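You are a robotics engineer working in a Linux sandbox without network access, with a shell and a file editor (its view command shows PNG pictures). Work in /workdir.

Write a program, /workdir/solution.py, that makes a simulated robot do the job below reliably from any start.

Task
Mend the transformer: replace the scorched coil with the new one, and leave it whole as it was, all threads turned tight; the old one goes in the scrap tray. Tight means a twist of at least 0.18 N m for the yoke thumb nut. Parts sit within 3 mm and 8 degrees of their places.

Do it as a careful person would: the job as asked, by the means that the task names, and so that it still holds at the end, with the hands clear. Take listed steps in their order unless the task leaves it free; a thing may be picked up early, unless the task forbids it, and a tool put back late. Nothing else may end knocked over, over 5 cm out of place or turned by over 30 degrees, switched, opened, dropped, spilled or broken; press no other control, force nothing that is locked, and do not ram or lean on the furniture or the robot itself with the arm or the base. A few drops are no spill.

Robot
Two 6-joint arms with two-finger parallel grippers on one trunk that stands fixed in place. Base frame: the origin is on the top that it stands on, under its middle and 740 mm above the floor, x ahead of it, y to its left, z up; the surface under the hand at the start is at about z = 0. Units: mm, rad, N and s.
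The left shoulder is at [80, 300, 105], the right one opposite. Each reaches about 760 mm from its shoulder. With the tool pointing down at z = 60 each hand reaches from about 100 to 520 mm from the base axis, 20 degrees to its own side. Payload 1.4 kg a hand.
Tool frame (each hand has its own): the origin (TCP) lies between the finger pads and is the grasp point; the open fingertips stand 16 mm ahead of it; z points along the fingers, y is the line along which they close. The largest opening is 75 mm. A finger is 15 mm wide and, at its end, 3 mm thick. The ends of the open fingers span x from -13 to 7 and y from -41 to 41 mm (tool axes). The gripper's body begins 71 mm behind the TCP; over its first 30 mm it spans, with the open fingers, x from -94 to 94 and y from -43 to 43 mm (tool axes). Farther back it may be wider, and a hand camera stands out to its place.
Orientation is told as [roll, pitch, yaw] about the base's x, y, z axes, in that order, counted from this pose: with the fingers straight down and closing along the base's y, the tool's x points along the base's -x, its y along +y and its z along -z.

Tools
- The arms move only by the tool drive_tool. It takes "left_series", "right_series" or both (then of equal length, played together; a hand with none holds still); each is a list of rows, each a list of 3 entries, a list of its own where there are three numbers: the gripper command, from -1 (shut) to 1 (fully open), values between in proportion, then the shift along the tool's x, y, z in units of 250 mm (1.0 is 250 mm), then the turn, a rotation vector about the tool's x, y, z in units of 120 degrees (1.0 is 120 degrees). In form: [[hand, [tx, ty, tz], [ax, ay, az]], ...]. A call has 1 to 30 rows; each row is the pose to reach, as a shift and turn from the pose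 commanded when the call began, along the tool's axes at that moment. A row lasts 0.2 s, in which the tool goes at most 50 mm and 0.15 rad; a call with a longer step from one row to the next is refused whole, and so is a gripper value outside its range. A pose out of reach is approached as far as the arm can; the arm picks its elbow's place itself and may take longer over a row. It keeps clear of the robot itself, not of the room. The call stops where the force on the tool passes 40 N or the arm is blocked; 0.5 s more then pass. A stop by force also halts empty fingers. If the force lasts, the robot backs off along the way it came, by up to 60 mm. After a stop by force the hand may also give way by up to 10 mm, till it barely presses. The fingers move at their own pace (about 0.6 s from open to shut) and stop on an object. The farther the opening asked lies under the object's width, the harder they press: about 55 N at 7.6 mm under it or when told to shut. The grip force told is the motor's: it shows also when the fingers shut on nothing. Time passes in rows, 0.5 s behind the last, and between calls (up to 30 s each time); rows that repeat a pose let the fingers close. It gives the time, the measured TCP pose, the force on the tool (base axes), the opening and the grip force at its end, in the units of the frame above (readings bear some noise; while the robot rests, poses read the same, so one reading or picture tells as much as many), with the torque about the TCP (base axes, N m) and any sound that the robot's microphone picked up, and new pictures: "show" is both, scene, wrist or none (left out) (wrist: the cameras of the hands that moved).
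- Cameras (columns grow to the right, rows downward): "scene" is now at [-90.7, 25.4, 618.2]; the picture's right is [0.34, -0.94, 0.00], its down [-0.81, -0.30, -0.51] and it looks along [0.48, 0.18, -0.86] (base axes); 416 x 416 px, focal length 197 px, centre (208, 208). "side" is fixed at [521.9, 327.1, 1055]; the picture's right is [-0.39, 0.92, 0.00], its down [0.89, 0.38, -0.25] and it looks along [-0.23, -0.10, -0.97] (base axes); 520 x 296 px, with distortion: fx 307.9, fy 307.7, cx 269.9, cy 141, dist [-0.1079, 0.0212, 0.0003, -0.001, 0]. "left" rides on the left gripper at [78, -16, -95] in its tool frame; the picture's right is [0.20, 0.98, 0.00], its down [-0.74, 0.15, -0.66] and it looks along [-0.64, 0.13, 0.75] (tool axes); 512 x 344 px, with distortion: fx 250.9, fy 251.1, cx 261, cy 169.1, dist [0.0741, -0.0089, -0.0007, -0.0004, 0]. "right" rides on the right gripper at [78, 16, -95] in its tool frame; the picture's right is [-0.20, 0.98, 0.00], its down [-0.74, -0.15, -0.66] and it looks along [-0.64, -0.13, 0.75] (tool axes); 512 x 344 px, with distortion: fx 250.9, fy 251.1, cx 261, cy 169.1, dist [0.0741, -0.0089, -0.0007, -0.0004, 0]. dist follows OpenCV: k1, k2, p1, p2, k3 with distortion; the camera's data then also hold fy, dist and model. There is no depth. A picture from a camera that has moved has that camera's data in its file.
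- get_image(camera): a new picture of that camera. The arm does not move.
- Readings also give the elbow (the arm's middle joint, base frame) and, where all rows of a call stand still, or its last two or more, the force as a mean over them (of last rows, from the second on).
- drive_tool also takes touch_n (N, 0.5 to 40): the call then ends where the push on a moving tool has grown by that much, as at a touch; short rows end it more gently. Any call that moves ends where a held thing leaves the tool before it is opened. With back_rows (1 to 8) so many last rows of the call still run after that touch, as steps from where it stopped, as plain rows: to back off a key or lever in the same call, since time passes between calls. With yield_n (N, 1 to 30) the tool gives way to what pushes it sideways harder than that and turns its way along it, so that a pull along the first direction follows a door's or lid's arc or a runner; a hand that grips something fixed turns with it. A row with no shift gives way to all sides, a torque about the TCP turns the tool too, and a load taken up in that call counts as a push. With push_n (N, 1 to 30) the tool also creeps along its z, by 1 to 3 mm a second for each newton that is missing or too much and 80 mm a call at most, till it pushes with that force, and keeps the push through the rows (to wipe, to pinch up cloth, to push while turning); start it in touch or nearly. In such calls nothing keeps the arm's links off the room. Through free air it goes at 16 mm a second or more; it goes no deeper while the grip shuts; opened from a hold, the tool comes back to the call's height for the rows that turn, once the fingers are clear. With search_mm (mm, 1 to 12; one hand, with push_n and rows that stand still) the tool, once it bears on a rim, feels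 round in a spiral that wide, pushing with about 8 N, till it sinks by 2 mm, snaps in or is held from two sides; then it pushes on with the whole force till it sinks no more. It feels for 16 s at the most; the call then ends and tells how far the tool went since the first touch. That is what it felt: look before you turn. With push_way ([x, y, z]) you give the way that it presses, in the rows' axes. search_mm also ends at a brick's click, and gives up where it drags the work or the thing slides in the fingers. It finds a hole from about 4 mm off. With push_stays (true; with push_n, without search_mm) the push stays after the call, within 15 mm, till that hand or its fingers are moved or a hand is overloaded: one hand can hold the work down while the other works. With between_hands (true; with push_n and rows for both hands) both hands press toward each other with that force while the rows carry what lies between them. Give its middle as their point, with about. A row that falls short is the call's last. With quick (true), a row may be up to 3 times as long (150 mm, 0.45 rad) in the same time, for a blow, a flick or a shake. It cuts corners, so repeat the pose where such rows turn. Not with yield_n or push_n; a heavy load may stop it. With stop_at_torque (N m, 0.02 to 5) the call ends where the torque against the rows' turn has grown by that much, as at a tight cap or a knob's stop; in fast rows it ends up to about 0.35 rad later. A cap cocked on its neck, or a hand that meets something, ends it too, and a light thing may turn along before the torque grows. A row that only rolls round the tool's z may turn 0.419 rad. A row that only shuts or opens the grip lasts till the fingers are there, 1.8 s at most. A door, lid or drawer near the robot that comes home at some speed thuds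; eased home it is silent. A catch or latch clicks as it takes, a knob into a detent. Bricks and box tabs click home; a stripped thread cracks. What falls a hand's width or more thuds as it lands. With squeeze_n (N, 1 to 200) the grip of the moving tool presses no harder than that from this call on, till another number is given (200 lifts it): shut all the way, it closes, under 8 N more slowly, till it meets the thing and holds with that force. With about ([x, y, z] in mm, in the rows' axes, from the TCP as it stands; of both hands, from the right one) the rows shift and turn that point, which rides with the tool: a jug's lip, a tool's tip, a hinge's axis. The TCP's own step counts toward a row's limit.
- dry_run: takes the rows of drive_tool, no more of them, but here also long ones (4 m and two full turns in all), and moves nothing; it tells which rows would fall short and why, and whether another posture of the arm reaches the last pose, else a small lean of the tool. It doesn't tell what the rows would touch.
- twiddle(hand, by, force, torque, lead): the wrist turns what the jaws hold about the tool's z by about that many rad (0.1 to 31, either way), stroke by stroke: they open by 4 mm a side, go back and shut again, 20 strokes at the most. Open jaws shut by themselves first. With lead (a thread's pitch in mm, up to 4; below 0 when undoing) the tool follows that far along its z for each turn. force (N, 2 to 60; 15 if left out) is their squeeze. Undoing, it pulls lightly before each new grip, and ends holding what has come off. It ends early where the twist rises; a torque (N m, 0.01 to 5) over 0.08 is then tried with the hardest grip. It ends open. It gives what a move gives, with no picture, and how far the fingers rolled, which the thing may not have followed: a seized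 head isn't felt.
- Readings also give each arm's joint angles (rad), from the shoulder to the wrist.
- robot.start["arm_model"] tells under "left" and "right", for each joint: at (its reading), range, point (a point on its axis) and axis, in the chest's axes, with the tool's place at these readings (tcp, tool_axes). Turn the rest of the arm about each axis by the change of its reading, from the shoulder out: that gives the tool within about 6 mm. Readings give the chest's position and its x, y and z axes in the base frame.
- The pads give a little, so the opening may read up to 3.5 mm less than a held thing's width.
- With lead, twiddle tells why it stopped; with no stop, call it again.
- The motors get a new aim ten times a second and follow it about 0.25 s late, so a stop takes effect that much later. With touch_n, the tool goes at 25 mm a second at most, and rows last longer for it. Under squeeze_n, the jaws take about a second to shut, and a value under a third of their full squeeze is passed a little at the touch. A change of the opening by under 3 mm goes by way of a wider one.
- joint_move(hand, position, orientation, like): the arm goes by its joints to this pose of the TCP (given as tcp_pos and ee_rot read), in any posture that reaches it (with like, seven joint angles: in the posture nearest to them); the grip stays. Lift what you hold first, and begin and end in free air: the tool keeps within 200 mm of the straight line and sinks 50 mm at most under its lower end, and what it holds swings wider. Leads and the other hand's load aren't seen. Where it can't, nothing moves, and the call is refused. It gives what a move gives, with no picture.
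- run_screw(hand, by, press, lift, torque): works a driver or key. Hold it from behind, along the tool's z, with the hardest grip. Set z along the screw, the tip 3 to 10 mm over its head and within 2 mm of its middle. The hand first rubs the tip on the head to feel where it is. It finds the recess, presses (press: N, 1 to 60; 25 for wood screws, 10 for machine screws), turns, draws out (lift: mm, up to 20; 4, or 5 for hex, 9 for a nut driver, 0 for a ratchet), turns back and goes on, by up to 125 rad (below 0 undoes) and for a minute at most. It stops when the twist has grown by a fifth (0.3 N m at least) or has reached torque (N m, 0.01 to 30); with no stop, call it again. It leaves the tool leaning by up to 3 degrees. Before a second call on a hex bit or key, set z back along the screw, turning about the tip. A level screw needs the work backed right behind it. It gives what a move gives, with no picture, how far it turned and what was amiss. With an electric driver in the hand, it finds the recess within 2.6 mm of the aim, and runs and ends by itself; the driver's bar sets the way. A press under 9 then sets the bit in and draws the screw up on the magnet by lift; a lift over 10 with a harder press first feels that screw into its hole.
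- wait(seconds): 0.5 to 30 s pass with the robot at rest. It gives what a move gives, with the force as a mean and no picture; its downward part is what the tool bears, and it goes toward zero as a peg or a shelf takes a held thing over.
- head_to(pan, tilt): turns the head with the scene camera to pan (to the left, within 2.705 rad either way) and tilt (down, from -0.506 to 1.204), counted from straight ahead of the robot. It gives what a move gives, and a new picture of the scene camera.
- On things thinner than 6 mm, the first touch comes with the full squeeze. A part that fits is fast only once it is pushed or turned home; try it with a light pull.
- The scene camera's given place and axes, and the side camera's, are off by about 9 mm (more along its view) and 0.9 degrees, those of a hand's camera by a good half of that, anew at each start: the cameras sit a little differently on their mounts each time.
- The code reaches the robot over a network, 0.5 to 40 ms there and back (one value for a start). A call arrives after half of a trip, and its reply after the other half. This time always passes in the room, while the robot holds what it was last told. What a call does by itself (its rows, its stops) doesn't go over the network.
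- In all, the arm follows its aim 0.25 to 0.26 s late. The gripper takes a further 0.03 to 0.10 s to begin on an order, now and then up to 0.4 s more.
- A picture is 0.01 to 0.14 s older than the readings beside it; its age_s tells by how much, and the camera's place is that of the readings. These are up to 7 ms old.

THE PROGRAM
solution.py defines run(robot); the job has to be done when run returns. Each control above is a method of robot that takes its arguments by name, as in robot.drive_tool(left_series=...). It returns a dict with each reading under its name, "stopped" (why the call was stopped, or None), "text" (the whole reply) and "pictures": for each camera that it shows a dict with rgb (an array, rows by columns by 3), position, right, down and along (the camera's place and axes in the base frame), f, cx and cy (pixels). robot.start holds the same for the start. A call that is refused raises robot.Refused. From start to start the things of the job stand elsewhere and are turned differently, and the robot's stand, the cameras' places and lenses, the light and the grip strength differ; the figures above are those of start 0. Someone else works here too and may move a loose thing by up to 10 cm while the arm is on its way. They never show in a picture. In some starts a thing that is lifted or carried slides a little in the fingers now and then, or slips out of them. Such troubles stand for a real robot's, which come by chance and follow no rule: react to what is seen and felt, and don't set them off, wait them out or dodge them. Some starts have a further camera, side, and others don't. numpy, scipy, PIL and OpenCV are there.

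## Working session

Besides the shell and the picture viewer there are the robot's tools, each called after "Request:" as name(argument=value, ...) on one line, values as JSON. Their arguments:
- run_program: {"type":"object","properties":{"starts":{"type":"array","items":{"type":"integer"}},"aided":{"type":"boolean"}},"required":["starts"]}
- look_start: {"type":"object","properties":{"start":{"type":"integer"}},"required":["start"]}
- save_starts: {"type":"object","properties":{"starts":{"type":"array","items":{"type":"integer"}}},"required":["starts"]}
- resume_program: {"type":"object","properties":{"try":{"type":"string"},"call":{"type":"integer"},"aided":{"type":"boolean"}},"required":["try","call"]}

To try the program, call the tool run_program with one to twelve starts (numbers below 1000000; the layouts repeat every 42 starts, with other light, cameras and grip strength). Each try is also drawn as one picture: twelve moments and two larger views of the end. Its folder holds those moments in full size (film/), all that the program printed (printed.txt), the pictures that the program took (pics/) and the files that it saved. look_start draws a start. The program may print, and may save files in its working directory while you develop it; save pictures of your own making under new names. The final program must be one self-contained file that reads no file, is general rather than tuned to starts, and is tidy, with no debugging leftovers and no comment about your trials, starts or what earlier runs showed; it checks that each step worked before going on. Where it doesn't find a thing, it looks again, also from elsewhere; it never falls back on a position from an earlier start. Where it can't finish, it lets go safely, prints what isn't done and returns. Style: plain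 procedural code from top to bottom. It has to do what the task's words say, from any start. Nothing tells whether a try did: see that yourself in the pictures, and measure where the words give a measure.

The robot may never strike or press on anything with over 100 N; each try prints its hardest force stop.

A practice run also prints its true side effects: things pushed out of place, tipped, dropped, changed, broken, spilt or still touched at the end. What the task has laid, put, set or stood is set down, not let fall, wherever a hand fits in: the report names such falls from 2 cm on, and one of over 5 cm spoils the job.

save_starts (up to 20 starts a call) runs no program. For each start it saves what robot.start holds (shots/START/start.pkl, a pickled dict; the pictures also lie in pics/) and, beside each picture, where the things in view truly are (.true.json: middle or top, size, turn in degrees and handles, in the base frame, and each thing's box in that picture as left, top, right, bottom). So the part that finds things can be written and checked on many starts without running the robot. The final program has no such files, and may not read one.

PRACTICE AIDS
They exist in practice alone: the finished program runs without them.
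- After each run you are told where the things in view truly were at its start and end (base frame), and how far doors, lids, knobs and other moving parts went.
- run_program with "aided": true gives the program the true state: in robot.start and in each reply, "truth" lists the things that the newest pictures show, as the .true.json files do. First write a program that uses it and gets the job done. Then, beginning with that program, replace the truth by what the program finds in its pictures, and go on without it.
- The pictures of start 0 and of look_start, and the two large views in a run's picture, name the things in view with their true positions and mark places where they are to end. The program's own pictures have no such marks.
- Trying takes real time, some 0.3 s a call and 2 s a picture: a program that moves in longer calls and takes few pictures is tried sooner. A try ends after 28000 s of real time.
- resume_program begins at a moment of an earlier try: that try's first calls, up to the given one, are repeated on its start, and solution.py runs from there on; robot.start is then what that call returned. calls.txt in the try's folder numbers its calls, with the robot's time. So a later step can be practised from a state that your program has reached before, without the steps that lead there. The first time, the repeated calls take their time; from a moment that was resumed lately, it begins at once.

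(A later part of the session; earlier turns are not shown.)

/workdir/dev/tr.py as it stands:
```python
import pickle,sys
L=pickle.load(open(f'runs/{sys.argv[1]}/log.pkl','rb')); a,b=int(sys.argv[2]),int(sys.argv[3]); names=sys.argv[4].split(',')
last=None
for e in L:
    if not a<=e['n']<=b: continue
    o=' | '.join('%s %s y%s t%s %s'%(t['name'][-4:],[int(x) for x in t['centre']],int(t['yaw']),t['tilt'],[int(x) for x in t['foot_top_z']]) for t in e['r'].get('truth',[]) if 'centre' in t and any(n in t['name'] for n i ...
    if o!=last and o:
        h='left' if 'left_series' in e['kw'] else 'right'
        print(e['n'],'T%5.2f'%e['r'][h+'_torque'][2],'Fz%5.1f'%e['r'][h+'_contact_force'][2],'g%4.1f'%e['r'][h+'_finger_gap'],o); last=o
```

Request:
run_program(starts=[3,9,13,20,22,17], aided=true)

```text
start 3: the program ran to its end; ended at 363 s after 180 calls; force stops 0; side effects: tu nut1 is still touched; picture: runs/026_start3/film.png
truly, at the start (base frame, mm): transformer core middle [226.0, 134.0, 57.0], turned -124.0 degrees; red transformer coil middle [248.0, 167.0, 55.0], turned -124.0 degrees; new coil middle [205.0, -59.0, 22.0], turned 130.0 degrees; core yoke middle [226.0, 134.0, 91.0], turned -124.0 degrees; yoke thumb nut middle [275.0, 207.0, 111.0], turned -124.0 degrees; yoke thumb nut middle [177.0, 61.0, 111.0], turned -124.0 degrees; scorched coil middle [204.0, 102.0, 55.0], turned -124.0 degrees; scrap tray top [458.0, 215.0, 4.0], turned -138.0 degrees; scrap tray middle [458.0, 215.0, 20.0], turned -138.0 degrees; leaflet middle [465.0, -81.0, 133.0], turned -145.0 degrees
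truly, at the end (base frame, mm): transformer core middle [226.0, 135.0, 57.0], turned -124.0 degrees; red transformer coil middle [248.0, 167.0, 55.0], turned -124.0 degrees; new coil middle [205.0, -59.0, 22.0], turned 130.0 degrees; core yoke middle [225.0, 134.0, 91.0], turned -124.0 degrees; yoke thumb nut middle [275.0, 208.0, 117.0], turned 48.0 degrees; yoke thumb nut middle [220.0, 365.0, 8.0], turned 16.0 degrees; scorched coil middle [204.0, 102.0, 55.0], turned -124.0 degrees; scrap tray top [458.0, 215.0, 4.0], turned -138.0 degrees; scrap tray middle [458.0, 215.0, 20.0], turned -138.0 degrees; leaflet middle [465.0, -81.0, 133.0], turned -145.0 degrees
Setback: the second nut slipped out of the fingers.
Setback: the second nut doesn't turn: stopped in row 7 (left hand): the held thing left the tool; the commanded pose is now the measured one.
Setback: the second nut doesn't turn: stopped in row 7 (left hand): the held thing left the tool; the commanded pose is now the measured one.
Setback: the second nut doesn't turn: stopped in row 7 (left hand): the held thing left the tool; the commanded pose is now the measured one.
Setback: the second nut doesn't turn: stopped in row 7 (left hand): the held thing left the tool; the commanded pose is now the measured one.
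Setback: the second nut doesn't turn: stopped in row 7 (left hand): the held thing left the tool; the commanded pose is now the measured one.
Setback: the second nut doesn't turn: stopped in row 7 (left hand): the held thing left the tool; the commanded pose is now the measured one.
Setback: the second nut doesn't turn: stopped in row 7 (left hand): the held thing left the tool; the commanded pose is now the measured one.
gave up at ['second nut', 'bench']

start 9: the program ran to its end; ended at 2846 s after 1055 calls; force stops 0; side effects: none; picture: runs/026_start9/film.png
truly, at the start (base frame, mm): transformer core middle [302.0, 92.0, 57.0], turned -159.0 degrees; red transformer coil middle [339.0, 106.0, 55.0], turned -159.0 degrees; new coil middle [132.0, -49.0, 22.0], turned -148.0 degrees; core yoke middle [302.0, 92.0, 91.0], turned -159.0 degrees; yoke thumb nut middle [384.0, 123.0, 111.0], turned -159.0 degrees; yoke thumb nut middle [220.0, 61.0, 111.0], turned -159.0 degrees; scorched coil middle [266.0, 78.0, 55.0], turned -159.0 degrees; scrap tray top [432.0, 283.0, 4.0], turned -128.0 degrees; scrap tray middle [432.0, 283.0, 20.0], turned -128.0 degrees; leaflet middle [529.0, -47.0, 133.0], turned -139.0 degrees
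truly, at the end (base frame, mm): transformer core middle [302.0, 92.0, 57.0], turned -159.0 degrees; red transformer coil middle [339.0, 105.0, 55.0], turned -159.0 degrees; new coil middle [265.0, 78.0, 55.0], turned -69.0 degrees; core yoke middle [303.0, 92.0, 91.0], turned -160.0 degrees; yoke thumb nut middle [280.0, 377.0, 8.0], turned -45.0 degrees; yoke thumb nut middle [220.0, 61.0, 111.0], turned 22.0 degrees; scorched coil middle [424.0, 283.0, 26.0], turned -159.0 degrees; scrap tray top [432.0, 283.0, 4.0], turned -128.0 degrees; marker pen middle [191.0, -417.0, 9.0], turned -155.0 degrees; leaflet middle [529.0, -47.0, 133.0], turned -139.0 degrees; scrap tray middle [432.0, 283.0, 20.0], turned -128.0 degrees
Setback: the first nut slipped out of the fingers.
Setback: the first nut slipped out of the fingers.
Setback: the second nut slipped out of the fingers.
Setback: the yoke slipped out of the fingers.
Setback: the yoke slipped out of the fingers.
Setback: the yoke slipped out of the fingers.
Setback: the old coil slipped out of the fingers.
Setback: the new coil slipped out of the fingers.
Setback: the left arm has met something.
Setback: the new coil slipped out of the fingers.
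Setback: the yoke slipped out of the fingers.
Setback: the yoke slipped out of the fingers.
Setback: the first nut slipped out of the fingers.
Setback: the first nut slipped out of the fingers.
Setback: the first nut slipped out of the fingers.
Setback: the left arm was stopped: stopped in row 1 (left hand): the held thing left the tool; the commanded pose is now the measured one.
Setback: the first nut doesn't get to the transformer.

start 13: the program ran to its end; ended at 694 s after 327 calls; force stops 0; side effects: none; picture: runs/026_start13/film.png
truly, at the start (base frame, mm): transformer core middle [297.0, 189.0, 57.0], turned 165.0 degrees; red transformer coil middle [334.0, 179.0, 55.0], turned 165.0 degrees; new coil middle [182.0, 71.0, 22.0], turned 130.0 degrees; core yoke middle [297.0, 189.0, 91.0], turned 165.0 degrees; yoke thumb nut middle [382.0, 167.0, 111.0], turned 165.0 degrees; yoke thumb nut middle [212.0, 211.0, 111.0], turned 165.0 degrees; scorched coil middle [259.0, 199.0, 55.0], turned 165.0 degrees; scrap tray top [520.0, 351.0, 4.0], turned -147.0 degrees; scrap tray middle [520.0, 351.0, 20.0], turned -147.0 degrees; marker pen middle [191.0, -417.0, 9.0], turned -155.0 degrees; leaflet middle [520.0, -39.0, 133.0], turned -136.0 degrees
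truly, at the end (base frame, mm): transformer core middle [297.0, 189.0, 57.0], turned 165.0 degrees; red transformer coil middle [334.0, 179.0, 55.0], turned 165.0 degrees; new coil middle [259.0, 199.0, 55.0], turned 165.0 degrees; core yoke middle [297.0, 189.0, 91.0], turned 165.0 degrees; yoke thumb nut middle [338.0, 395.0, 8.0], turned -174.0 degrees; yoke thumb nut middle [212.0, 211.0, 111.0], turned -36.0 degrees; scorched coil middle [515.0, 347.0, 26.0], turned 93.0 degrees; scrap tray top [520.0, 351.0, 4.0], turned -147.0 degrees; marker pen middle [191.0, -417.0, 9.0], turned -155.0 degrees; leaflet middle [520.0, -39.0, 133.0], turned -136.0 degrees; scrap tray middle [520.0, 351.0, 20.0], turned -147.0 degrees
Setback: the second nut slipped out of the fingers.
Setback: the yoke slipped out of the fingers.
Setback: the old coil slipped out of the fingers.
Setback: the new coil slipped out of the fingers.
Setback: the yoke slipped out of the fingers.
Setback: the first nut slipped out of the fingers.

start 20: the program ran to its end; ended at 1569 s after 533 calls; force stops 1, the hardest at 40 N; side effects: none; picture: runs/026_start20/film.png
truly, at the start (base frame, mm): transformer core middle [314.0, 28.0, 57.0], turned -126.0 degrees; red transformer coil middle [337.0, 59.0, 55.0], turned -126.0 degrees; new coil middle [119.0, 82.0, 22.0], turned -114.0 degrees; core yoke middle [314.0, 28.0, 91.0], turned -126.0 degrees; yoke thumb nut middle [366.0, 99.0, 111.0], turned -126.0 degrees; yoke thumb nut middle [262.0, -43.0, 111.0], turned -126.0 degrees; scorched coil middle [291.0, -3.0, 55.0], turned -126.0 degrees; scrap tray top [448.0, 228.0, 4.0], turned -168.0 degrees; scrap tray middle [448.0, 228.0, 20.0], turned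 -168.0 degrees; marker pen middle [191.0, -417.0, 9.0], turned -155.0 degrees; leaflet middle [485.0, -101.0, 133.0], turned -131.0 degrees
truly, at the end (base frame, mm): transformer core middle [314.0, 28.0, 57.0], turned -126.0 degrees; red transformer coil middle [337.0, 59.0, 55.0], turned -126.0 degrees; new coil middle [291.0, -3.0, 55.0], turned 144.0 degrees; core yoke middle [356.0, 306.0, 14.0], turned -162.0 degrees; yoke thumb nut middle [300.0, 193.0, 8.0], turned 5.0 degrees; yoke thumb nut middle [214.0, 174.0, 8.0], turned -35.0 degrees; scorched coil middle [443.0, 229.0, 26.0], turned -167.0 degrees; scrap tray top [448.0, 227.0, 4.0], turned -167.0 degrees; marker pen middle [191.0, -417.0, 9.0], turned -155.0 degrees; scrap tray middle [448.0, 227.0, 20.0], turned -167.0 degrees; leaflet middle [516.0, -98.0, 133.0], turned -135.0 degrees
Setback: the second nut slipped out of the fingers.
Setback: the yoke slipped out of the fingers.
Setback: the old coil slipped out of the fingers.
Setback: the new coil slipped out of the fingers.
Setback: the yoke isn't where it was.
Setback: the right arm was stopped: stopped in row 18 (right hand): the arm was blocked (forearm on something outside); the commanded pose is now the measured one.
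Setback: the right arm was stopped: stopped in row 8 (right hand): the force on the tool passed its limit at 40 N (the readings are from after the stop); the commanded pose is now the measured one.
Setback: the yoke is nowhere to be seen.
Setback: the yoke isn't where it was.
Setback: the yoke is nowhere to be seen.
Setback: the yoke isn't where it was.
Setback: the right arm was stopped: stopped in row 2 (right hand): the arm was blocked (forearm on something outside); the commanded pose is now the measured one.
gave up at ['yoke', 'transformer']

start 22: the program ran to its end; ended at 483 s after 163 calls; force stops 1, the hardest at 48 N; side effects: tu yoke is still touched; picture: runs/026_start22/film.png
truly, at the start (base frame, mm): transformer core middle [258.0, 275.0, 57.0], turned -78.0 degrees; red transformer coil middle [250.0, 313.0, 55.0], turned -78.0 degrees; new coil middle [266.0, 93.0, 22.0], turned -46.0 degrees; core yoke middle [258.0, 275.0, 91.0], turned -78.0 degrees; yoke thumb nut middle [240.0, 361.0, 111.0], turned -78.0 degrees; yoke thumb nut middle [276.0, 189.0, 111.0], turned -78.0 degrees; scorched coil middle [266.0, 237.0, 55.0], turned -78.0 degrees; scrap tray top [197.0, 583.0, 4.0], turned -115.0 degrees; marker pen middle [480.0, -210.0, 9.0], turned -110.0 degrees; leaflet middle [480.0, 258.0, 133.0], turned -91.0 degrees; scrap tray middle [197.0, 583.0, 20.0], turned -115.0 degrees
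truly, at the end (base frame, mm): transformer core middle [258.0, 275.0, 57.0], turned -78.0 degrees; red transformer coil middle [250.0, 313.0, 55.0], turned -78.0 degrees; new coil middle [266.0, 93.0, 22.0], turned -46.0 degrees; core yoke middle [258.0, 275.0, 91.0], turned -78.0 degrees; yoke thumb nut middle [240.0, 361.0, 111.0], turned -78.0 degrees; yoke thumb nut middle [200.0, 224.0, 12.0], turned 71.0 degrees; scorched coil middle [266.0, 237.0, 55.0], turned -78.0 degrees; scrap tray top [197.0, 583.0, 4.0], turned -115.0 degrees; marker pen middle [480.0, -210.0, 9.0], turned -110.0 degrees; leaflet middle [480.0, 258.0, 133.0], turned -91.0 degrees; scrap tray middle [197.0, 583.0, 20.0], turned -115.0 degrees
Setback: the first nut slipped out of the fingers.
Setback: the first nut isn't where it was.
Setback: the left arm has met something.
Setback: the left arm was stopped: stopped in row 5 (left hand): the force on the tool passed its limit at 48 N (the readings are from after the stop); the commanded pose is now the measured one.
Setback: the first nut isn't where it was.
Setback: the first nut isn't where it was.
Setback: the first nut isn't where it was.
Setback: the left arm has met something.
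gave up at ['first nut', 'bench']

start 17: the program ran to its end; ended at 928 s after 490 calls; force stops 0; side effects: tu blue is still touched; picture: runs/026_start17/film.png
truly, at the start (base frame, mm): transformer core middle [248.0, -223.0, 57.0], turned -96.0 degrees; red transformer coil middle [252.0, -184.0, 55.0], turned -96.0 degrees; new coil middle [230.0, -449.0, 22.0], turned 77.0 degrees; core yoke middle [248.0, -223.0, 91.0], turned -96.0 degrees; yoke thumb nut middle [257.0, -136.0, 111.0], turned -96.0 degrees; yoke thumb nut middle [239.0, -311.0, 111.0], turned -96.0 degrees; scorched coil middle [244.0, -262.0, 55.0], turned -96.0 degrees; scrap tray top [219.0, 147.0, 4.0], turned -93.0 degrees; leaflet middle [506.0, -296.0, 133.0], turned -93.0 degrees; scrap tray middle [219.0, 147.0, 20.0], turned -93.0 degrees; marker pen middle [530.0, -660.0, 9.0], turned -110.0 degrees
truly, at the end (base frame, mm): transformer core middle [248.0, -223.0, 57.0], turned -96.0 degrees; red transformer coil middle [252.0, -184.0, 55.0], turned -96.0 degrees; new coil middle [241.0, -299.0, 121.0], turned -97.0 degrees; core yoke middle [345.0, -20.0, 12.0], turned -167.0 degrees; yoke thumb nut middle [196.0, -38.0, 8.0], turned -165.0 degrees; yoke thumb nut middle [104.0, -132.0, 8.0], turned 53.0 degrees; scorched coil middle [211.0, 131.0, 26.0], turned -4.0 degrees; scrap tray top [219.0, 147.0, 4.0], turned -93.0 degrees; scrap tray middle [219.0, 147.0, 20.0], turned -93.0 degrees; leaflet middle [506.0, -296.0, 133.0], turned -93.0 degrees
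Setback: the second nut slipped out of the fingers.
Setback: the second nut doesn't turn: stopped in row 11 (right hand): the held thing left the tool; the commanded pose is now the measured one.
Setback: the yoke slipped out of the fingers.
Setback: the old coil slipped out of the fingers.
Setback: the new coil doesn't go on.
Setback: the new coil doesn't go on.
Setback: the new coil doesn't go on.
Setback: the new coil doesn't go on.
Setback: the new coil doesn't go on.
Setback: the new coil doesn't go on.
Setback: the new coil doesn't go on.
Setback: the new coil doesn't go on.
gave up at ['new coil', 'transformer']
```

```bash
cd /workdir; f() { grep -v "^#\|   spot\|  rise\|  twist\|   likely" runs/$1/log.txt | cut -c1-${2:-150}; }; f 026_start3 | sed -n '/DROP/,$p' | head -30; python3 dev/tr.py 026_start3 104 135 "yoke thumb" | cut -c1-200;  grep "^#1[0-2][0-9] " runs/026_start3/log.txt | cut -c1-250 | tail -22
```

```text
DROP first nut from (218.4 361.9 -4.6 | yaw -144.2 lean 0.2)
NOT DROPPED
set down first nut (218.1 362.2 -5.3 | yaw -144.3 lean 0.1) -5.4
  watch first nut 0.91 (218.4 362.5 -3.6 | yaw -144.2 lean 0.1) [  0.37  -4.15  12.1   -5.81 -16.2   34.95]
CHECKPOINT 67 next step 2
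STEP bring ('second nut', 'bench')
strokes [ 0.   -0.11  3.59] radius 233
  watch transformer 0.92 (224.7 132.4 -0.9 | yaw -123.7 lean 0.6) [  0.37  -4.15  12.1   -5.81 -16.2   34.95]
  watch transformer 0.92 (225.3 132.7 -1.0 | yaw -123.5 lean 0.7) [  0.14  -3.65  11.05  -6.38 -15.49  32.4 ]
  watch transformer 0.9 (225.8 132.5 -0.6 | yaw -123.6 lean 0.6) [  0.27  -4.64  10.96  -6.72 -14.7   31.43]
  watch transformer 0.92 (225.4 134.9 -3.9 | yaw -123.5 lean 0.9) [  0.38  -5.35  10.83  -6.92 -13.84  30.74]
  watch transformer 0.94 (226.4 134.2 -3.1 | yaw -123.6 lean 0.9) [  0.28  -3.85   7.62  -7.14 -15.76  29.33]
  watch transformer 0.94 (226.7 133.9 -2.5 | yaw -123.7 lean 0.9) [  0.27  -3.59   6.16  -7.06 -17.23  28.06]
  pull 8.0
DROP second nut from (274.8 205.2 124.7 | yaw -123.8 lean 0.7)
SETBACK the second nut slipped out of the fingers
STEP bring ('second nut', 'bench')
  watch transformer 0.86 (227.8 131.9 -1.6 | yaw -123.9 lean 0.6) [  0.31  -3.59   5.35  -6.92 -18.42  27.16]
  on seat second nut 0.88 [-0.4 -0.0 5.6 | 0.1 -0.0 0.0]
strokes [ 0.   -0.11  3.59] radius 237
  watch transformer 0.93 (226.2 130.6 0.6 | yaw -124.2 lean 0.5) [  0.04  -3.21   5.18  -6.64 -18.77  26.9 ]
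  watch transformer 0.91 (226.7 131.3 0.8 | yaw -123.7 lean 0.6) [ -0.12  -3.98   5.92  -6.65 -18.12  27.78]
  watch transformer 0.92 (226.5 131.2 0.6 | yaw -123.7 lean 0.6) [  0.25  -4.49   6.33  -6.81 -17.47  28.01]
SETBACK the second nut doesn't turn: stopped in row 7 (left hand): the held thing left the tool; the commanded pose is now the measured one
STEP bring ('second nut', 'bench')
strokes [ 0.  -0.1  3.6] radius 236
  watch transformer 0.93 (225.9 131.8 0.7 | yaw -124.1 lean 0.4) [  0.48  -4.92   6.52  -6.89 -16.71  28.23]
  watch transformer 0.91 (226.0 131.4 0.8 | yaw -124.0 lean 0.4) [  0.43  -5.17   6.77  -7.18 -16.3   28.56]
  watch transformer 0.91 (226.2 131.1 0.5 | yaw -123.9 lean 0.4) [  0.33  -5.39   7.09  -7.41 -15.77  28.82]
SETBACK the second nut doesn't turn: stopped in row 7 (left hand): the held thing left the tool; the commanded pose is now the measured one
104 T-0.02 Fz  0.1 g45.5  nut [275, 207, 117] y46 t0 [109, 125] |  nut [220, 365, 8] y16 t0 [0, 16]
114 T 0.07 Fz  1.6 g 0.0  nut [275, 207, 117] y47 t0 [109, 125] |  nut [220, 365, 8] y16 t0 [0, 16]
125 T 0.00 Fz  2.0 g 0.0  nut [275, 207, 117] y43 t0 [109, 125] |  nut [220, 365, 8] y16 t0 [0, 16]
#108 drive_tool left 1 {'show': 'wrist'} t 255.4 p [279.3, 204.0, 155.0] [-0.009, 0.028, -2.295] F [2.8, -1.7, 1.3] T [0.01, 0.03, 0.02] gap 48.5 0.1 []
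#109 drive_tool left 3 {'show': 'none'} t 257.1 p [279.5, 206.3, 150.1] [-0.011, 0.011, -2.302] F [1.3, -1.7, 0.7] T [0.03, -0.02, -0.03] gap 48.5 0.1 []
#110 drive_tool left 1 {'show': 'wrist'} t 257.8 p [279.5, 206.3, 150.1] [-0.012, 0.011, -2.302] F [1.0, -1.2, 0.6] T [0.0, 0.0, 0.01] gap 48.5 0.1 []
#111 drive_tool left 3 {'show': 'none'} t 259.4 p [279.1, 207.7, 131.3] [-0.011, 0.009, -2.291] F [1.7, -1.6, 0.5] T [0.03, -0.02, -0.03] gap 48.5 0.0 []
#112 drive_tool left 1 {'show': 'wrist'} t 260.2 p [279.1, 207.8, 131.3] [-0.011, 0.009, -2.291] F [1.2, -2.1, 1.0] T [0.02, 0.01, -0.02] gap 48.5 0.1 []
#113 drive_tool left 3 {'show': 'none'} t 261.8 p [279.2, 206.7, 129.7] [-0.01, 0.007, -2.295] F [-0.8, 0.5, -0.1] T [0.0, -0.03, -0.01] gap 48.5 0.0 []
#114 drive_tool left 11 {'show': 'none', 'quick': True} t 263.9 p [293.9, 192.2, 128.7] [-0.009, -0.086, -0.675] F [0.8, -0.5, 1.6] T [-0.04, -0.01, 0.07] gap 0.0 39.0 ['stopped in row 7 (left hand): the held thing left the tool; the commanded pose i
#115 drive_tool left 1 {'show': 'none'} t 264.6 p [291.4, 194.2, 129.2] [-0.012, -0.072, -0.674] F [-0.6, -0.3, -0.1] T [-0.02, -0.03, 0.04] gap 0.0 38.7 []
#116 drive_tool left 1 {'show': 'none'} t 265.6 p [291.2, 194.3, 129.2] [-0.012, -0.07, -0.672] F [0.8, -1.1, 1.0] T [-0.07, 0.04, 0.0] gap 45.4 0.1 []
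#117 drive_tool left 4 {'show': 'none'} t 266.9 p [286.7, 197.2, 158.0] [-0.014, -0.057, -0.672] F [-2.8, 0.8, -2.1] T [-0.03, 0.02, 0.03] gap 45.4 0.1 []
#118 drive_tool left 17 {'show': 'none'} t 271.1 p [274.0, 210.8, 157.1] [-0.033, 0.002, -2.293] F [1.5, 0.1, 1.2] T [-0.06, 0.03, 0.03] gap 48.2 0.0 []
#119 drive_tool left 1 {'show': 'wrist'} t 271.8 p [274.0, 210.8, 157.0] [-0.033, 0.002, -2.293] F [1.4, -0.2, 0.7] T [-0.07, 0.0, 0.03] gap 48.2 0.1 []
#120 drive_tool left 3 {'show': 'none'} t 273.4 p [276.6, 208.7, 151.2] [-0.018, 0.005, -2.293] F [1.9, -0.5, 2.1] T [-0.06, 0.05, -0.05] gap 48.2 0.1 []
#121 drive_tool left 1 {'show': 'wrist'} t 274.2 p [276.5, 208.7, 151.2] [-0.018, 0.005, -2.293] F [2.0, -0.2, 0.7] T [-0.02, 0.02, -0.02] gap 48.2 0.0 []
#122 drive_tool left 4 {'show': 'none'} t 276.0 p [277.1, 207.4, 131.2] [-0.016, 0.005, -2.293] F [2.1, -1.3, 2.0] T [-0.03, 0.02, -0.01] gap 48.2 0.0 []
#123 drive_tool left 1 {'show': 'wrist'} t 276.7 p [277.1, 207.4, 131.2] [-0.016, 0.005, -2.293] F [1.3, 0.3, 1.9] T [-0.02, 0.04, -0.01] gap 48.2 0.0 []
#124 drive_tool left 3 {'show': 'none'} t 278.3 p [277.5, 206.6, 130.5] [-0.012, 0.007, -2.297] F [1.2, 0.6, 1.0] T [-0.04, 0.02, -0.06] gap 48.2 0.2 []
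#125 drive_tool left 11 {'show': 'none', 'quick': True} t 280.4 p [294.7, 195.3, 129.5] [-0.002, -0.079, -0.689] F [3.5, -1.5, 2.0] T [-0.08, -0.04, 0.0] gap 0.0 39.2 ['stopped in row 7 (left hand): the held thing left the tool; the commanded pose is
#126 drive_tool left 1 {'show': 'none'} t 281.2 p [295.4, 195.6, 129.1] [0.002, -0.08, -0.689] F [2.4, -2.2, 0.4] T [0.05, 0.03, 0.02] gap 0.0 39.4 []
#127 drive_tool left 1 {'show': 'none'} t 282.3 p [295.6, 196.0, 129.0] [0.002, -0.079, -0.693] F [0.5, 0.8, -0.6] T [-0.01, 0.01, 0.0] gap 45.4 0.0 []
#128 drive_tool left 4 {'show': 'none'} t 283.7 p [295.7, 196.4, 155.2] [0.011, -0.084, -0.695] F [-2.9, 1.6, -2.1] T [0.01, -0.02, -0.05] gap 45.4 0.1 []
#129 drive_tool left 17 {'show': 'none'} t 287.8 p [277.6, 205.7, 154.9] [-0.014, 0.01, -2.3] F [1.7, 0.1, 1.3] T [-0.02, -0.06, 0.06] gap 48.2 0.0 []
```

```bash
cd /workdir && f() { grep -v "^#\|   spot\|  rise\|  twist\|   likely\|  watch\|  load\|on thing" runs/$1/log.txt | cut -c1-${2:-200}; }; f 026_start9 | sed -n '/DROP/,$p' | grep -v "   fit" | head -170
```

```text
DROP first nut from (225.5 176.2 140.0 | yaw 164.9 lean 0.4)
SETBACK the first nut slipped out of the fingers
STEP bring ('first nut', 'bench')
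unravel far first nut 0.43 (220.6 111.6 5.6 | yaw 96.9 lean 0.5)
unravel near first nut 0.54 (220.5 111.2 6.0 | yaw -157.6 lean 0.6)
EXAMINED True first nut [220.48 111.17  15.98] (220.5 111.2 6.0 | yaw -157.6 lean 0.0) TRUE [([384.0, 123.0, 111.0], -159.0, 0), ([221.0, 104.0, 17.0], -1.0, 0)]
grasp first nut bench 18.86 yaw 1.57 tilt 0.7
free place first nut 0.77 (226.7 208.9 0.0 | yaw 178.3 lean 0.0)
DROP first nut from (227.0 209.9 19.8 | yaw 178.5 lean 0.1)
SETBACK the first nut slipped out of the fingers
STEP bring ('first nut', 'bench')
unravel far first nut 0.65 (229.6 209.5 -4.0 | yaw 157.9 lean 0.8)
unravel near first nut 0.76 (297.1 223.3 -1.9 | yaw -9.9 lean 0.2)
EXAMINED True first nut [297.12 223.26   8.08] (297.1 223.3 -1.9 | yaw -9.9 lean 0.0) TRUE [([384.0, 123.0, 111.0], -159.0, 0), ([301.0, 213.0, 8.0], -9.0, 0)]
CHECKPOINT 101 next step 2
STEP bring ('second nut', 'bench')
strokes [0.08 0.43 4.13] radius 363
  pull 8.8
free place second nut 1.27 (273.6 385.3 0.0 | yaw 145.1 lean 0.0)
DROP second nut from (273.0 384.5 60.7 | yaw 145.1 lean 0.7)
SETBACK the second nut slipped out of the fingers
STEP bring ('second nut', 'bench')
unravel far second nut 0.65 (272.7 386.8 -3.4 | yaw -116.3 lean 0.3)
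unravel near second nut 0.63 (271.6 385.2 -1.2 | yaw 122.4 lean 0.7)
EXAMINED True second nut [271.61 385.18   8.79] (271.6 385.2 -1.2 | yaw 122.4 lean 0.0) TRUE [([280.0, 377.0, 8.0], -45.0, 0), ([301.0, 213.0, 8.0], -9.0, 0)]
CHECKPOINT 155 next step 3
STEP bring ('yoke', 'bench')
grasp yoke bench 0.35 yaw 3.14 tilt 0.0
DROP yoke from (299.9 99.5 92.4 | yaw -158.6 lean 0.5)
NOT DROPPED
free place yoke 2.05 (220.3 243.3 0.0 | yaw -136.5 lean 0.0)
DROP yoke from (220.9 242.8 137.6 | yaw -136.6 lean 0.0)
SETBACK the yoke slipped out of the fingers
STEP bring ('yoke', 'bench')
unravel far yoke 0.6 (279.4 170.1 -1.0 | yaw -154.1 lean 9.3)
unravel near yoke 0.64 (278.0 172.6 -1.3 | yaw -154.0 lean 0.3)
EXAMINED True yoke [278.   172.62  10.68] (278.0 172.6 -1.3 | yaw -154.0 lean 0.0) TRUE [([281.0, 164.0, 12.0], -155.0, 0)]
grasp yoke bench 10.26 yaw 3.14 tilt 0.1
SETBACK the yoke slipped out of the fingers
STEP bring ('yoke', 'bench')
unravel far yoke 0.63 (275.7 174.0 -0.9 | yaw -156.7 lean 0.2)
unravel near yoke 0.63 (276.0 174.1 -1.4 | yaw 23.3 lean 0.3)
EXAMINED True yoke [276.03 174.12  10.6 ] (276.0 174.1 -1.4 | yaw 23.3 lean 0.0) TRUE [([279.0, 165.0, 12.0], -158.0, 0)]
grasp yoke bench 10.08 yaw 0.0 tilt 0.1
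free place yoke 1.31 (220.3 243.3 0.0 | yaw 43.5 lean 0.0)
DROP yoke from (221.6 242.1 31.2 | yaw 43.4 lean 0.3)
SETBACK the yoke slipped out of the fingers
STEP bring ('yoke', 'bench')
unravel far yoke 0.71 (219.2 247.2 -1.6 | yaw -135.2 lean 0.4)
unravel near yoke 0.72 (219.6 247.1 -1.5 | yaw -135.1 lean 1.0)
EXAMINED True yoke [219.63 247.14  10.48] (219.6 247.1 -1.5 | yaw -135.1 lean 0.0) TRUE [([223.0, 239.0, 12.0], -136.0, 0)]
CHECKPOINT 238 next step 4
STEP bring ('old coil', 'tray')
grasp old coil tray 0.52 yaw 3.14 tilt 0.0
DROP old coil from (264.2 86.6 82.9 | yaw -158.3 lean 0.1)
SETBACK the old coil slipped out of the fingers
STEP bring ('old coil', 'tray')
  on seat old coil 0.93 [-0.9 -0.2 -0.3 | -0.0 -0.2 -0.2]
grasp old coil tray 0.52 yaw 3.14 tilt 0.0
set down old coil (417.4 294.0 3.8 | yaw -157.5 lean 0.4) 0.8
CHECKPOINT 273 next step 5
STEP bring ('new coil', 'transformer')
grasp new coil transformer 1.41 yaw -1.57 tilt 0.0
DROP new coil from (266.0 86.8 95.1 | yaw -68.2 lean 0.1)
SETBACK the new coil slipped out of the fingers
STEP bring ('new coil', 'transformer')
  on seat new coil 0.43 [1.0 -2.2 -3.1 | 0.7 -0.0 0.0]
unravel far new coil 0.56 (229.6 153.9 35.2 | yaw -103.3 lean 103.6)
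unravel near new coil 0.17 (205.8 138.3 24.8 | yaw 161.8 lean 87.6)
EXAMINED False new coil [265.87  86.78 116.98] (265.8 86.8 95.0 | yaw -68.2 lean 0.2) TRUE [([211.0, 152.0, 30.0], -14.0, 104)]
unravel far new coil 0.4 (188.7 162.2 23.7 | yaw 76.3 lean 74.9)
unravel near new coil 0.43 (230.4 154.1 33.0 | yaw -102.6 lean 102.7)
EXAMINED True new coil [209.38 158.58  28.18] (188.4 163.0 23.4 | yaw 78.7 lean 77.3) TRUE [([211.0, 152.0, 30.0], -14.0, 104)]
righting new coil 1.28 roll 1.35 -> 0.39 hand (208.9 158.5 42.2 | yaw -11.8 lean 2.0)
free place new coil 2.2 (99.8 93.8 0.0 | yaw -52.1 lean 0.0)
SETBACK the left arm has met something
STEP bring ('new coil', 'transformer')
free place new coil 1.22 (297.1 499.7 0.0 | yaw -166.9 lean 0.0)
set down new coil (296.6 491.5 11.4 | yaw -167.3 lean 21.4) 1.6
unravel far new coil 0.69 (296.6 490.4 0.1 | yaw -77.5 lean 1.2)
unravel near new coil 0.68 (296.6 490.3 0.4 | yaw 102.4 lean 1.3)
EXAMINED True new coil [296.6  490.28  22.41] (296.6 490.3 0.4 | yaw 102.4 lean 0.0) TRUE [([306.0, 480.0, 22.0], 102.0, 180)]
grasp new coil transformer 0.71 yaw -1.57 tilt 0.0
DROP new coil from (303.1 492.2 108.7 | yaw 102.3 lean 2.9)
SETBACK the new coil slipped out of the fingers
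STEP bring ('new coil', 'transformer')
unravel far new coil 0.69 (296.3 490.6 0.4 | yaw 12.5 lean 1.3)
unravel near new coil 0.69 (296.3 490.1 0.4 | yaw -77.5 lean 1.3)
EXAMINED True new coil [296.32 490.11  22.43] (296.3 490.1 0.4 | yaw -77.5 lean 0.0) TRUE [([306.0, 480.0, 22.0], 102.0, 180)]
grasp new coil transformer 0.71 yaw 1.57 tilt 0.0
  on seat new coil 0.94 [-0.4 -0.1 0.5 | 0.0 0.4 0.3]
CHECKPOINT 407 next step 6
STEP bring ('yoke', 'transformer')
grasp yoke transformer 0.28 yaw 3.14 tilt 0.0
DROP yoke from (218.2 248.1 107.8 | yaw -138.3 lean 0.6)
SETBACK the yoke slipped out of the fingers
STEP bring ('yoke', 'transformer')
unravel far yoke 0.71 (218.0 249.3 -2.1 | yaw 41.9 lean 0.1)
unravel near yoke 0.73 (218.1 249.4 -1.8 | yaw 41.9 lean 0.1)
EXAMINED True yoke [218.08 249.44  10.25] (218.1 249.4 -1.8 | yaw 41.9 lean 0.0) TRUE [([221.0, 242.0, 12.0], -139.0, 0)]
grasp yoke transformer 0.28 yaw 0.0 tilt 0.0
DROP yoke from (289.9 172.8 143.4 | yaw -113.1 lean 0.3)
SETBACK the yoke slipped out of the fingers
STEP bring ('yoke', 'transformer')
unravel far yoke 0.7 (261.3 220.2 -2.0 | yaw -72.0 lean 0.2)
unravel near yoke 0.68 (261.4 220.5 -2.1 | yaw -72.1 lean 0.3)
EXAMINED True yoke [261.39 220.51   9.92] (261.4 220.5 -2.1 | yaw -72.1 lean 0.0) TRUE [([265.0, 212.0, 12.0], 107.0, 0)]
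grasp yoke transformer 14.74 yaw 0.0 tilt 0.2
  on seat yoke 0.94 [0.1 0.2 0.3 | 0.3 0.5 -0.2]
CHECKPOINT 488 next step 7
STEP screw_on ('first nut',)
grasp first nut transformer 0.12 yaw 0.52 tilt 0.0
DROP first nut from (217.2 65.2 126.3 | yaw -159.0 lean 0.6)
SETBACK the first nut slipped out of the fingers
STEP screw_on ('first nut',)
  on seat first nut 0.11 [-0.1 -0.1 5.8 | 0.0 -0.0 -0.0]
  on seat first nut 0.12 [0.0 -0.2 1.2 | 0.0 0.0 0.0]
unravel far first nut 0.48 (110.4 41.5 0.9 | yaw -113.4 lean 0.8)
unravel near first nut 0.63 (110.3 40.2 0.5 | yaw 55.6 lean 1.5)
EXAMINED True first nut [110.31  40.21  10.53] (110.3 40.2 0.5 | yaw 55.6 lean 0.0) TRUE [([280.0, 377.0, 8.0], -45.0, 0), ([111.0, 36.0, 8.0], -161.0, 0)]
grasp first nut transformer 0.89 yaw -1.57 tilt 0.0
SETBACK the first nut slipped out of the fingers
STEP screw_on ('first nut',)
unravel far first nut 0.71 (124.3 -1.8 16.3 | yaw 101.9 lean 179.0)
unravel near first nut 0.66 (123.2 -0.5 17.1 | yaw 43.3 lean 177.4)
EXAMINED True first nut [123.08  -0.9    7.08] (123.2 -0.5 17.1 | yaw -12.7 lean 177.4) TRUE [([280.0, 377.0, 8.0], -45.0, 0), ([124.0, -5.0, 8.0], -153.0, 180)]
righting first nut 13.07 roll 3.1 -> 1.94 hand (122.3 -3.9 16.6 | yaw -104.1 lean 18.0)
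free place first nut 1.0 (153.6 -37.2 0.0 | yaw 15.5 lean 0.0)
SETBACK the first nut slipped out of the fingers
SETBACK the left arm was stopped: stopped in row 1 (left hand): the held thing left the tool; the commanded pose is now the measured one
STEP screw_on ('first nut',)
unravel far first nut 0.73 (155.0 -44.7 17.5 | yaw 48.6 lean 178.5)
unravel near first nut 0.62 (154.5 -43.8 18.5 | yaw -66.7 lean 177.7)
EXAMINED True first nut [154.48 -44.21   8.47] (154.5 -43.8 18.5 | yaw 3.3 lean 177.7) TRUE [([280.0, 377.0, 8.0], -45.0, 0), ([154.0, -50.0, 8.0], -134.0, 180)]
righting first nut 11.7 roll 3.1 -> 2.07 hand (154.6 -46.4 18.2 | yaw -86.1 lean 12.5)
free place first nut 0.95 (153.6 -37.2 0.0 | yaw 15.5 lean 0.0)
set down first nut (152.3 -32.2 20.6 | yaw 15.4 lean 117.5) 1.9
unravel far first nut 0.71 (158.9 -55.3 16.9 | yaw 162.4 lean 178.3)
unravel near first nut 0.62 (158.0 -54.1 17.9 | yaw -174.8 lean 177.9)
EXAMINED True first nut [157.91 -54.5    7.95] (158.0 -54.1 17.9 | yaw -12.8 lean 177.9) TRUE [([280.0, 377.0, 8.0], -45.0, 0), ([158.0, -60.0, 8.0], -126.0, 180)]
righting first nut 11.83 roll 3.1 -> 2.07 hand (157.4 -56.6 17.7 | yaw -102.7 lean 12.7)
free place first nut 0.96 (153.6 -37.2 0.0 | yaw 15.5 lean 0.0)
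set down first nut (151.4 -33.5 21.3 | yaw 15.4 lean 117.0) 2.6
unravel far first nut 0.74 (160.0 -57.2 16.6 | yaw 107.6 lean 178.2)
unravel near first nut 0.62 (158.8 -55.6 18.6 | yaw 175.2 lean 177.7)
EXAMINED True first nut [158.72 -55.99   8.6 ] (158.8 -55.6 18.6 | yaw 173.2 lean 177.7) TRUE []
righting first nut 11.73 roll -3.1 -> -2.07 hand (158.4 -58.0 18.4 | yaw -97.9 lean 11.5)
free place first nut 0.96 (153.6 -37.2 0.0 | yaw -164.5 lean 0.0)
set down first nut (152.3 -33.7 21.4 | yaw -164.6 lean 116.9) 2.7
unravel far first nut 0.72 (162.1 -57.8 17.0 | yaw 98.7 lean 178.2)
unravel near first nut 0.66 (160.8 -56.4 18.2 | yaw -113.9 lean 178.0)
EXAMINED True first nut [160.81 -56.79   8.16] (160.8 -56.4 18.2 | yaw -5.9 lean 178.0) TRUE [([280.0, 377.0, 8.0], -45.0, 0), ([161.0, -62.0, 8.0], -59.0, 180)]
righting first nut 11.73 roll 3.11 -> 2.07 hand (160.6 -59.0 17.9 | yaw -94.4 lean 12.8)
free place first nut 0.96 (153.6 -37.2 0.0 | yaw 15.5 lean 0.0)
set down first nut (152.0 -33.7 21.1 | yaw 15.4 lean 117.2) 2.4
unravel far first nut 0.71 (163.5 -58.1 17.3 | yaw -85.9 lean 178.4)
unravel near first nut 0.64 (161.9 -56.8 18.6 | yaw -43.8 lean 177.9)
EXAMINED True first nut [161.85 -57.18   8.57] (161.9 -56.8 18.6 | yaw 174.2 lean 177.9) TRUE [([280.0, 377.0, 8.0], -45.0, 0), ([162.0, -62.0, 8.0], -27.0, 180)]
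righting first nut 11.72 roll -3.11 -> -2.07 hand (161.6 -59.2 18.4 | yaw -96.8 lean 11.8)
free place first nut 0.97 (153.6 -37.2 0.0 | yaw -164.5 lean 0.0)
set down first nut (152.5 -33.8 21.0 | yaw -164.3 lean 117.2) 2.3
unravel far first nut 0.71 (160.0 -56.0 17.2 | yaw -40.5 lean 178.3)
unravel near first nut 0.62 (159.1 -54.8 18.2 | yaw -40.4 lean 177.8)
EXAMINED True first nut [158.96 -55.21   8.24] (159.1 -54.8 18.2 | yaw 165.6 lean 177.8) TRUE [([280.0, 377.0, 8.0], -45.0, 0), ([159.0, -60.0, 8.0], -7.0, 180)]
righting first nut 11.81 roll -3.1 -> -2.07 hand (158.4 -57.1 18.0 | yaw -105.8 lean 11.6)
free place first nut 0.96 (153.6 -37.2 0.0 | yaw -164.5 lean 0.0)
set down first nut (151.9 -33.9 21.1 | yaw -164.9 lean 117.0) 2.4
unravel far first nut 0.72 (158.6 -54.9 17.2 | yaw -82.6 lean 178.1)
unravel near first nut 0.63 (157.6 -53.8 18.4 | yaw 27.7 lean 177.7)
EXAMINED True first nut [157.46 -54.15   8.36] (157.6 -53.8 18.4 | yaw 157.7 lean 177.7) TRUE [([280.0, 377.0, 8.0], -45.0, 0), ([157.0, -59.0, 8.0], 30.0, 180)]
```

```bash
cd /workdir && ls && wc -l src/*.py && cat mk.sh && ls runs | tail -30
```

```text
dev
lg.sh
mk.sh
old
pics
runs
shots
solution.py
src
src_v1
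start0
   77 src/a_geom.py
   65 src/b_shapes.py
  149 src/c_parts.py
  217 src/d_vision.py
  268 src/e_arm.py
  412 src/f_look.py
  133 src/g_plan.py
  416 src/h_work.py
 1737 total
#!/bin/bash
cd /workdir; cat src/[a-h]_*.py dev/wrap.py "$@" > solution.py; python3 -c "import ast;ast.parse(open('solution.py').read())"
013_start0
014_start0
015_start0
016_start0
017_start11
017_start21
017_start3
017_start6
018_start11
018_start14
018_start21
018_start3
019_start0
019_start3
020_start3
020_start7
021_start7
022_start7
023_start7
024_start7
025_start0
025_start11
025_start14
025_start41
026_start13
026_start17
026_start20
026_start22
026_start3
026_start9
```

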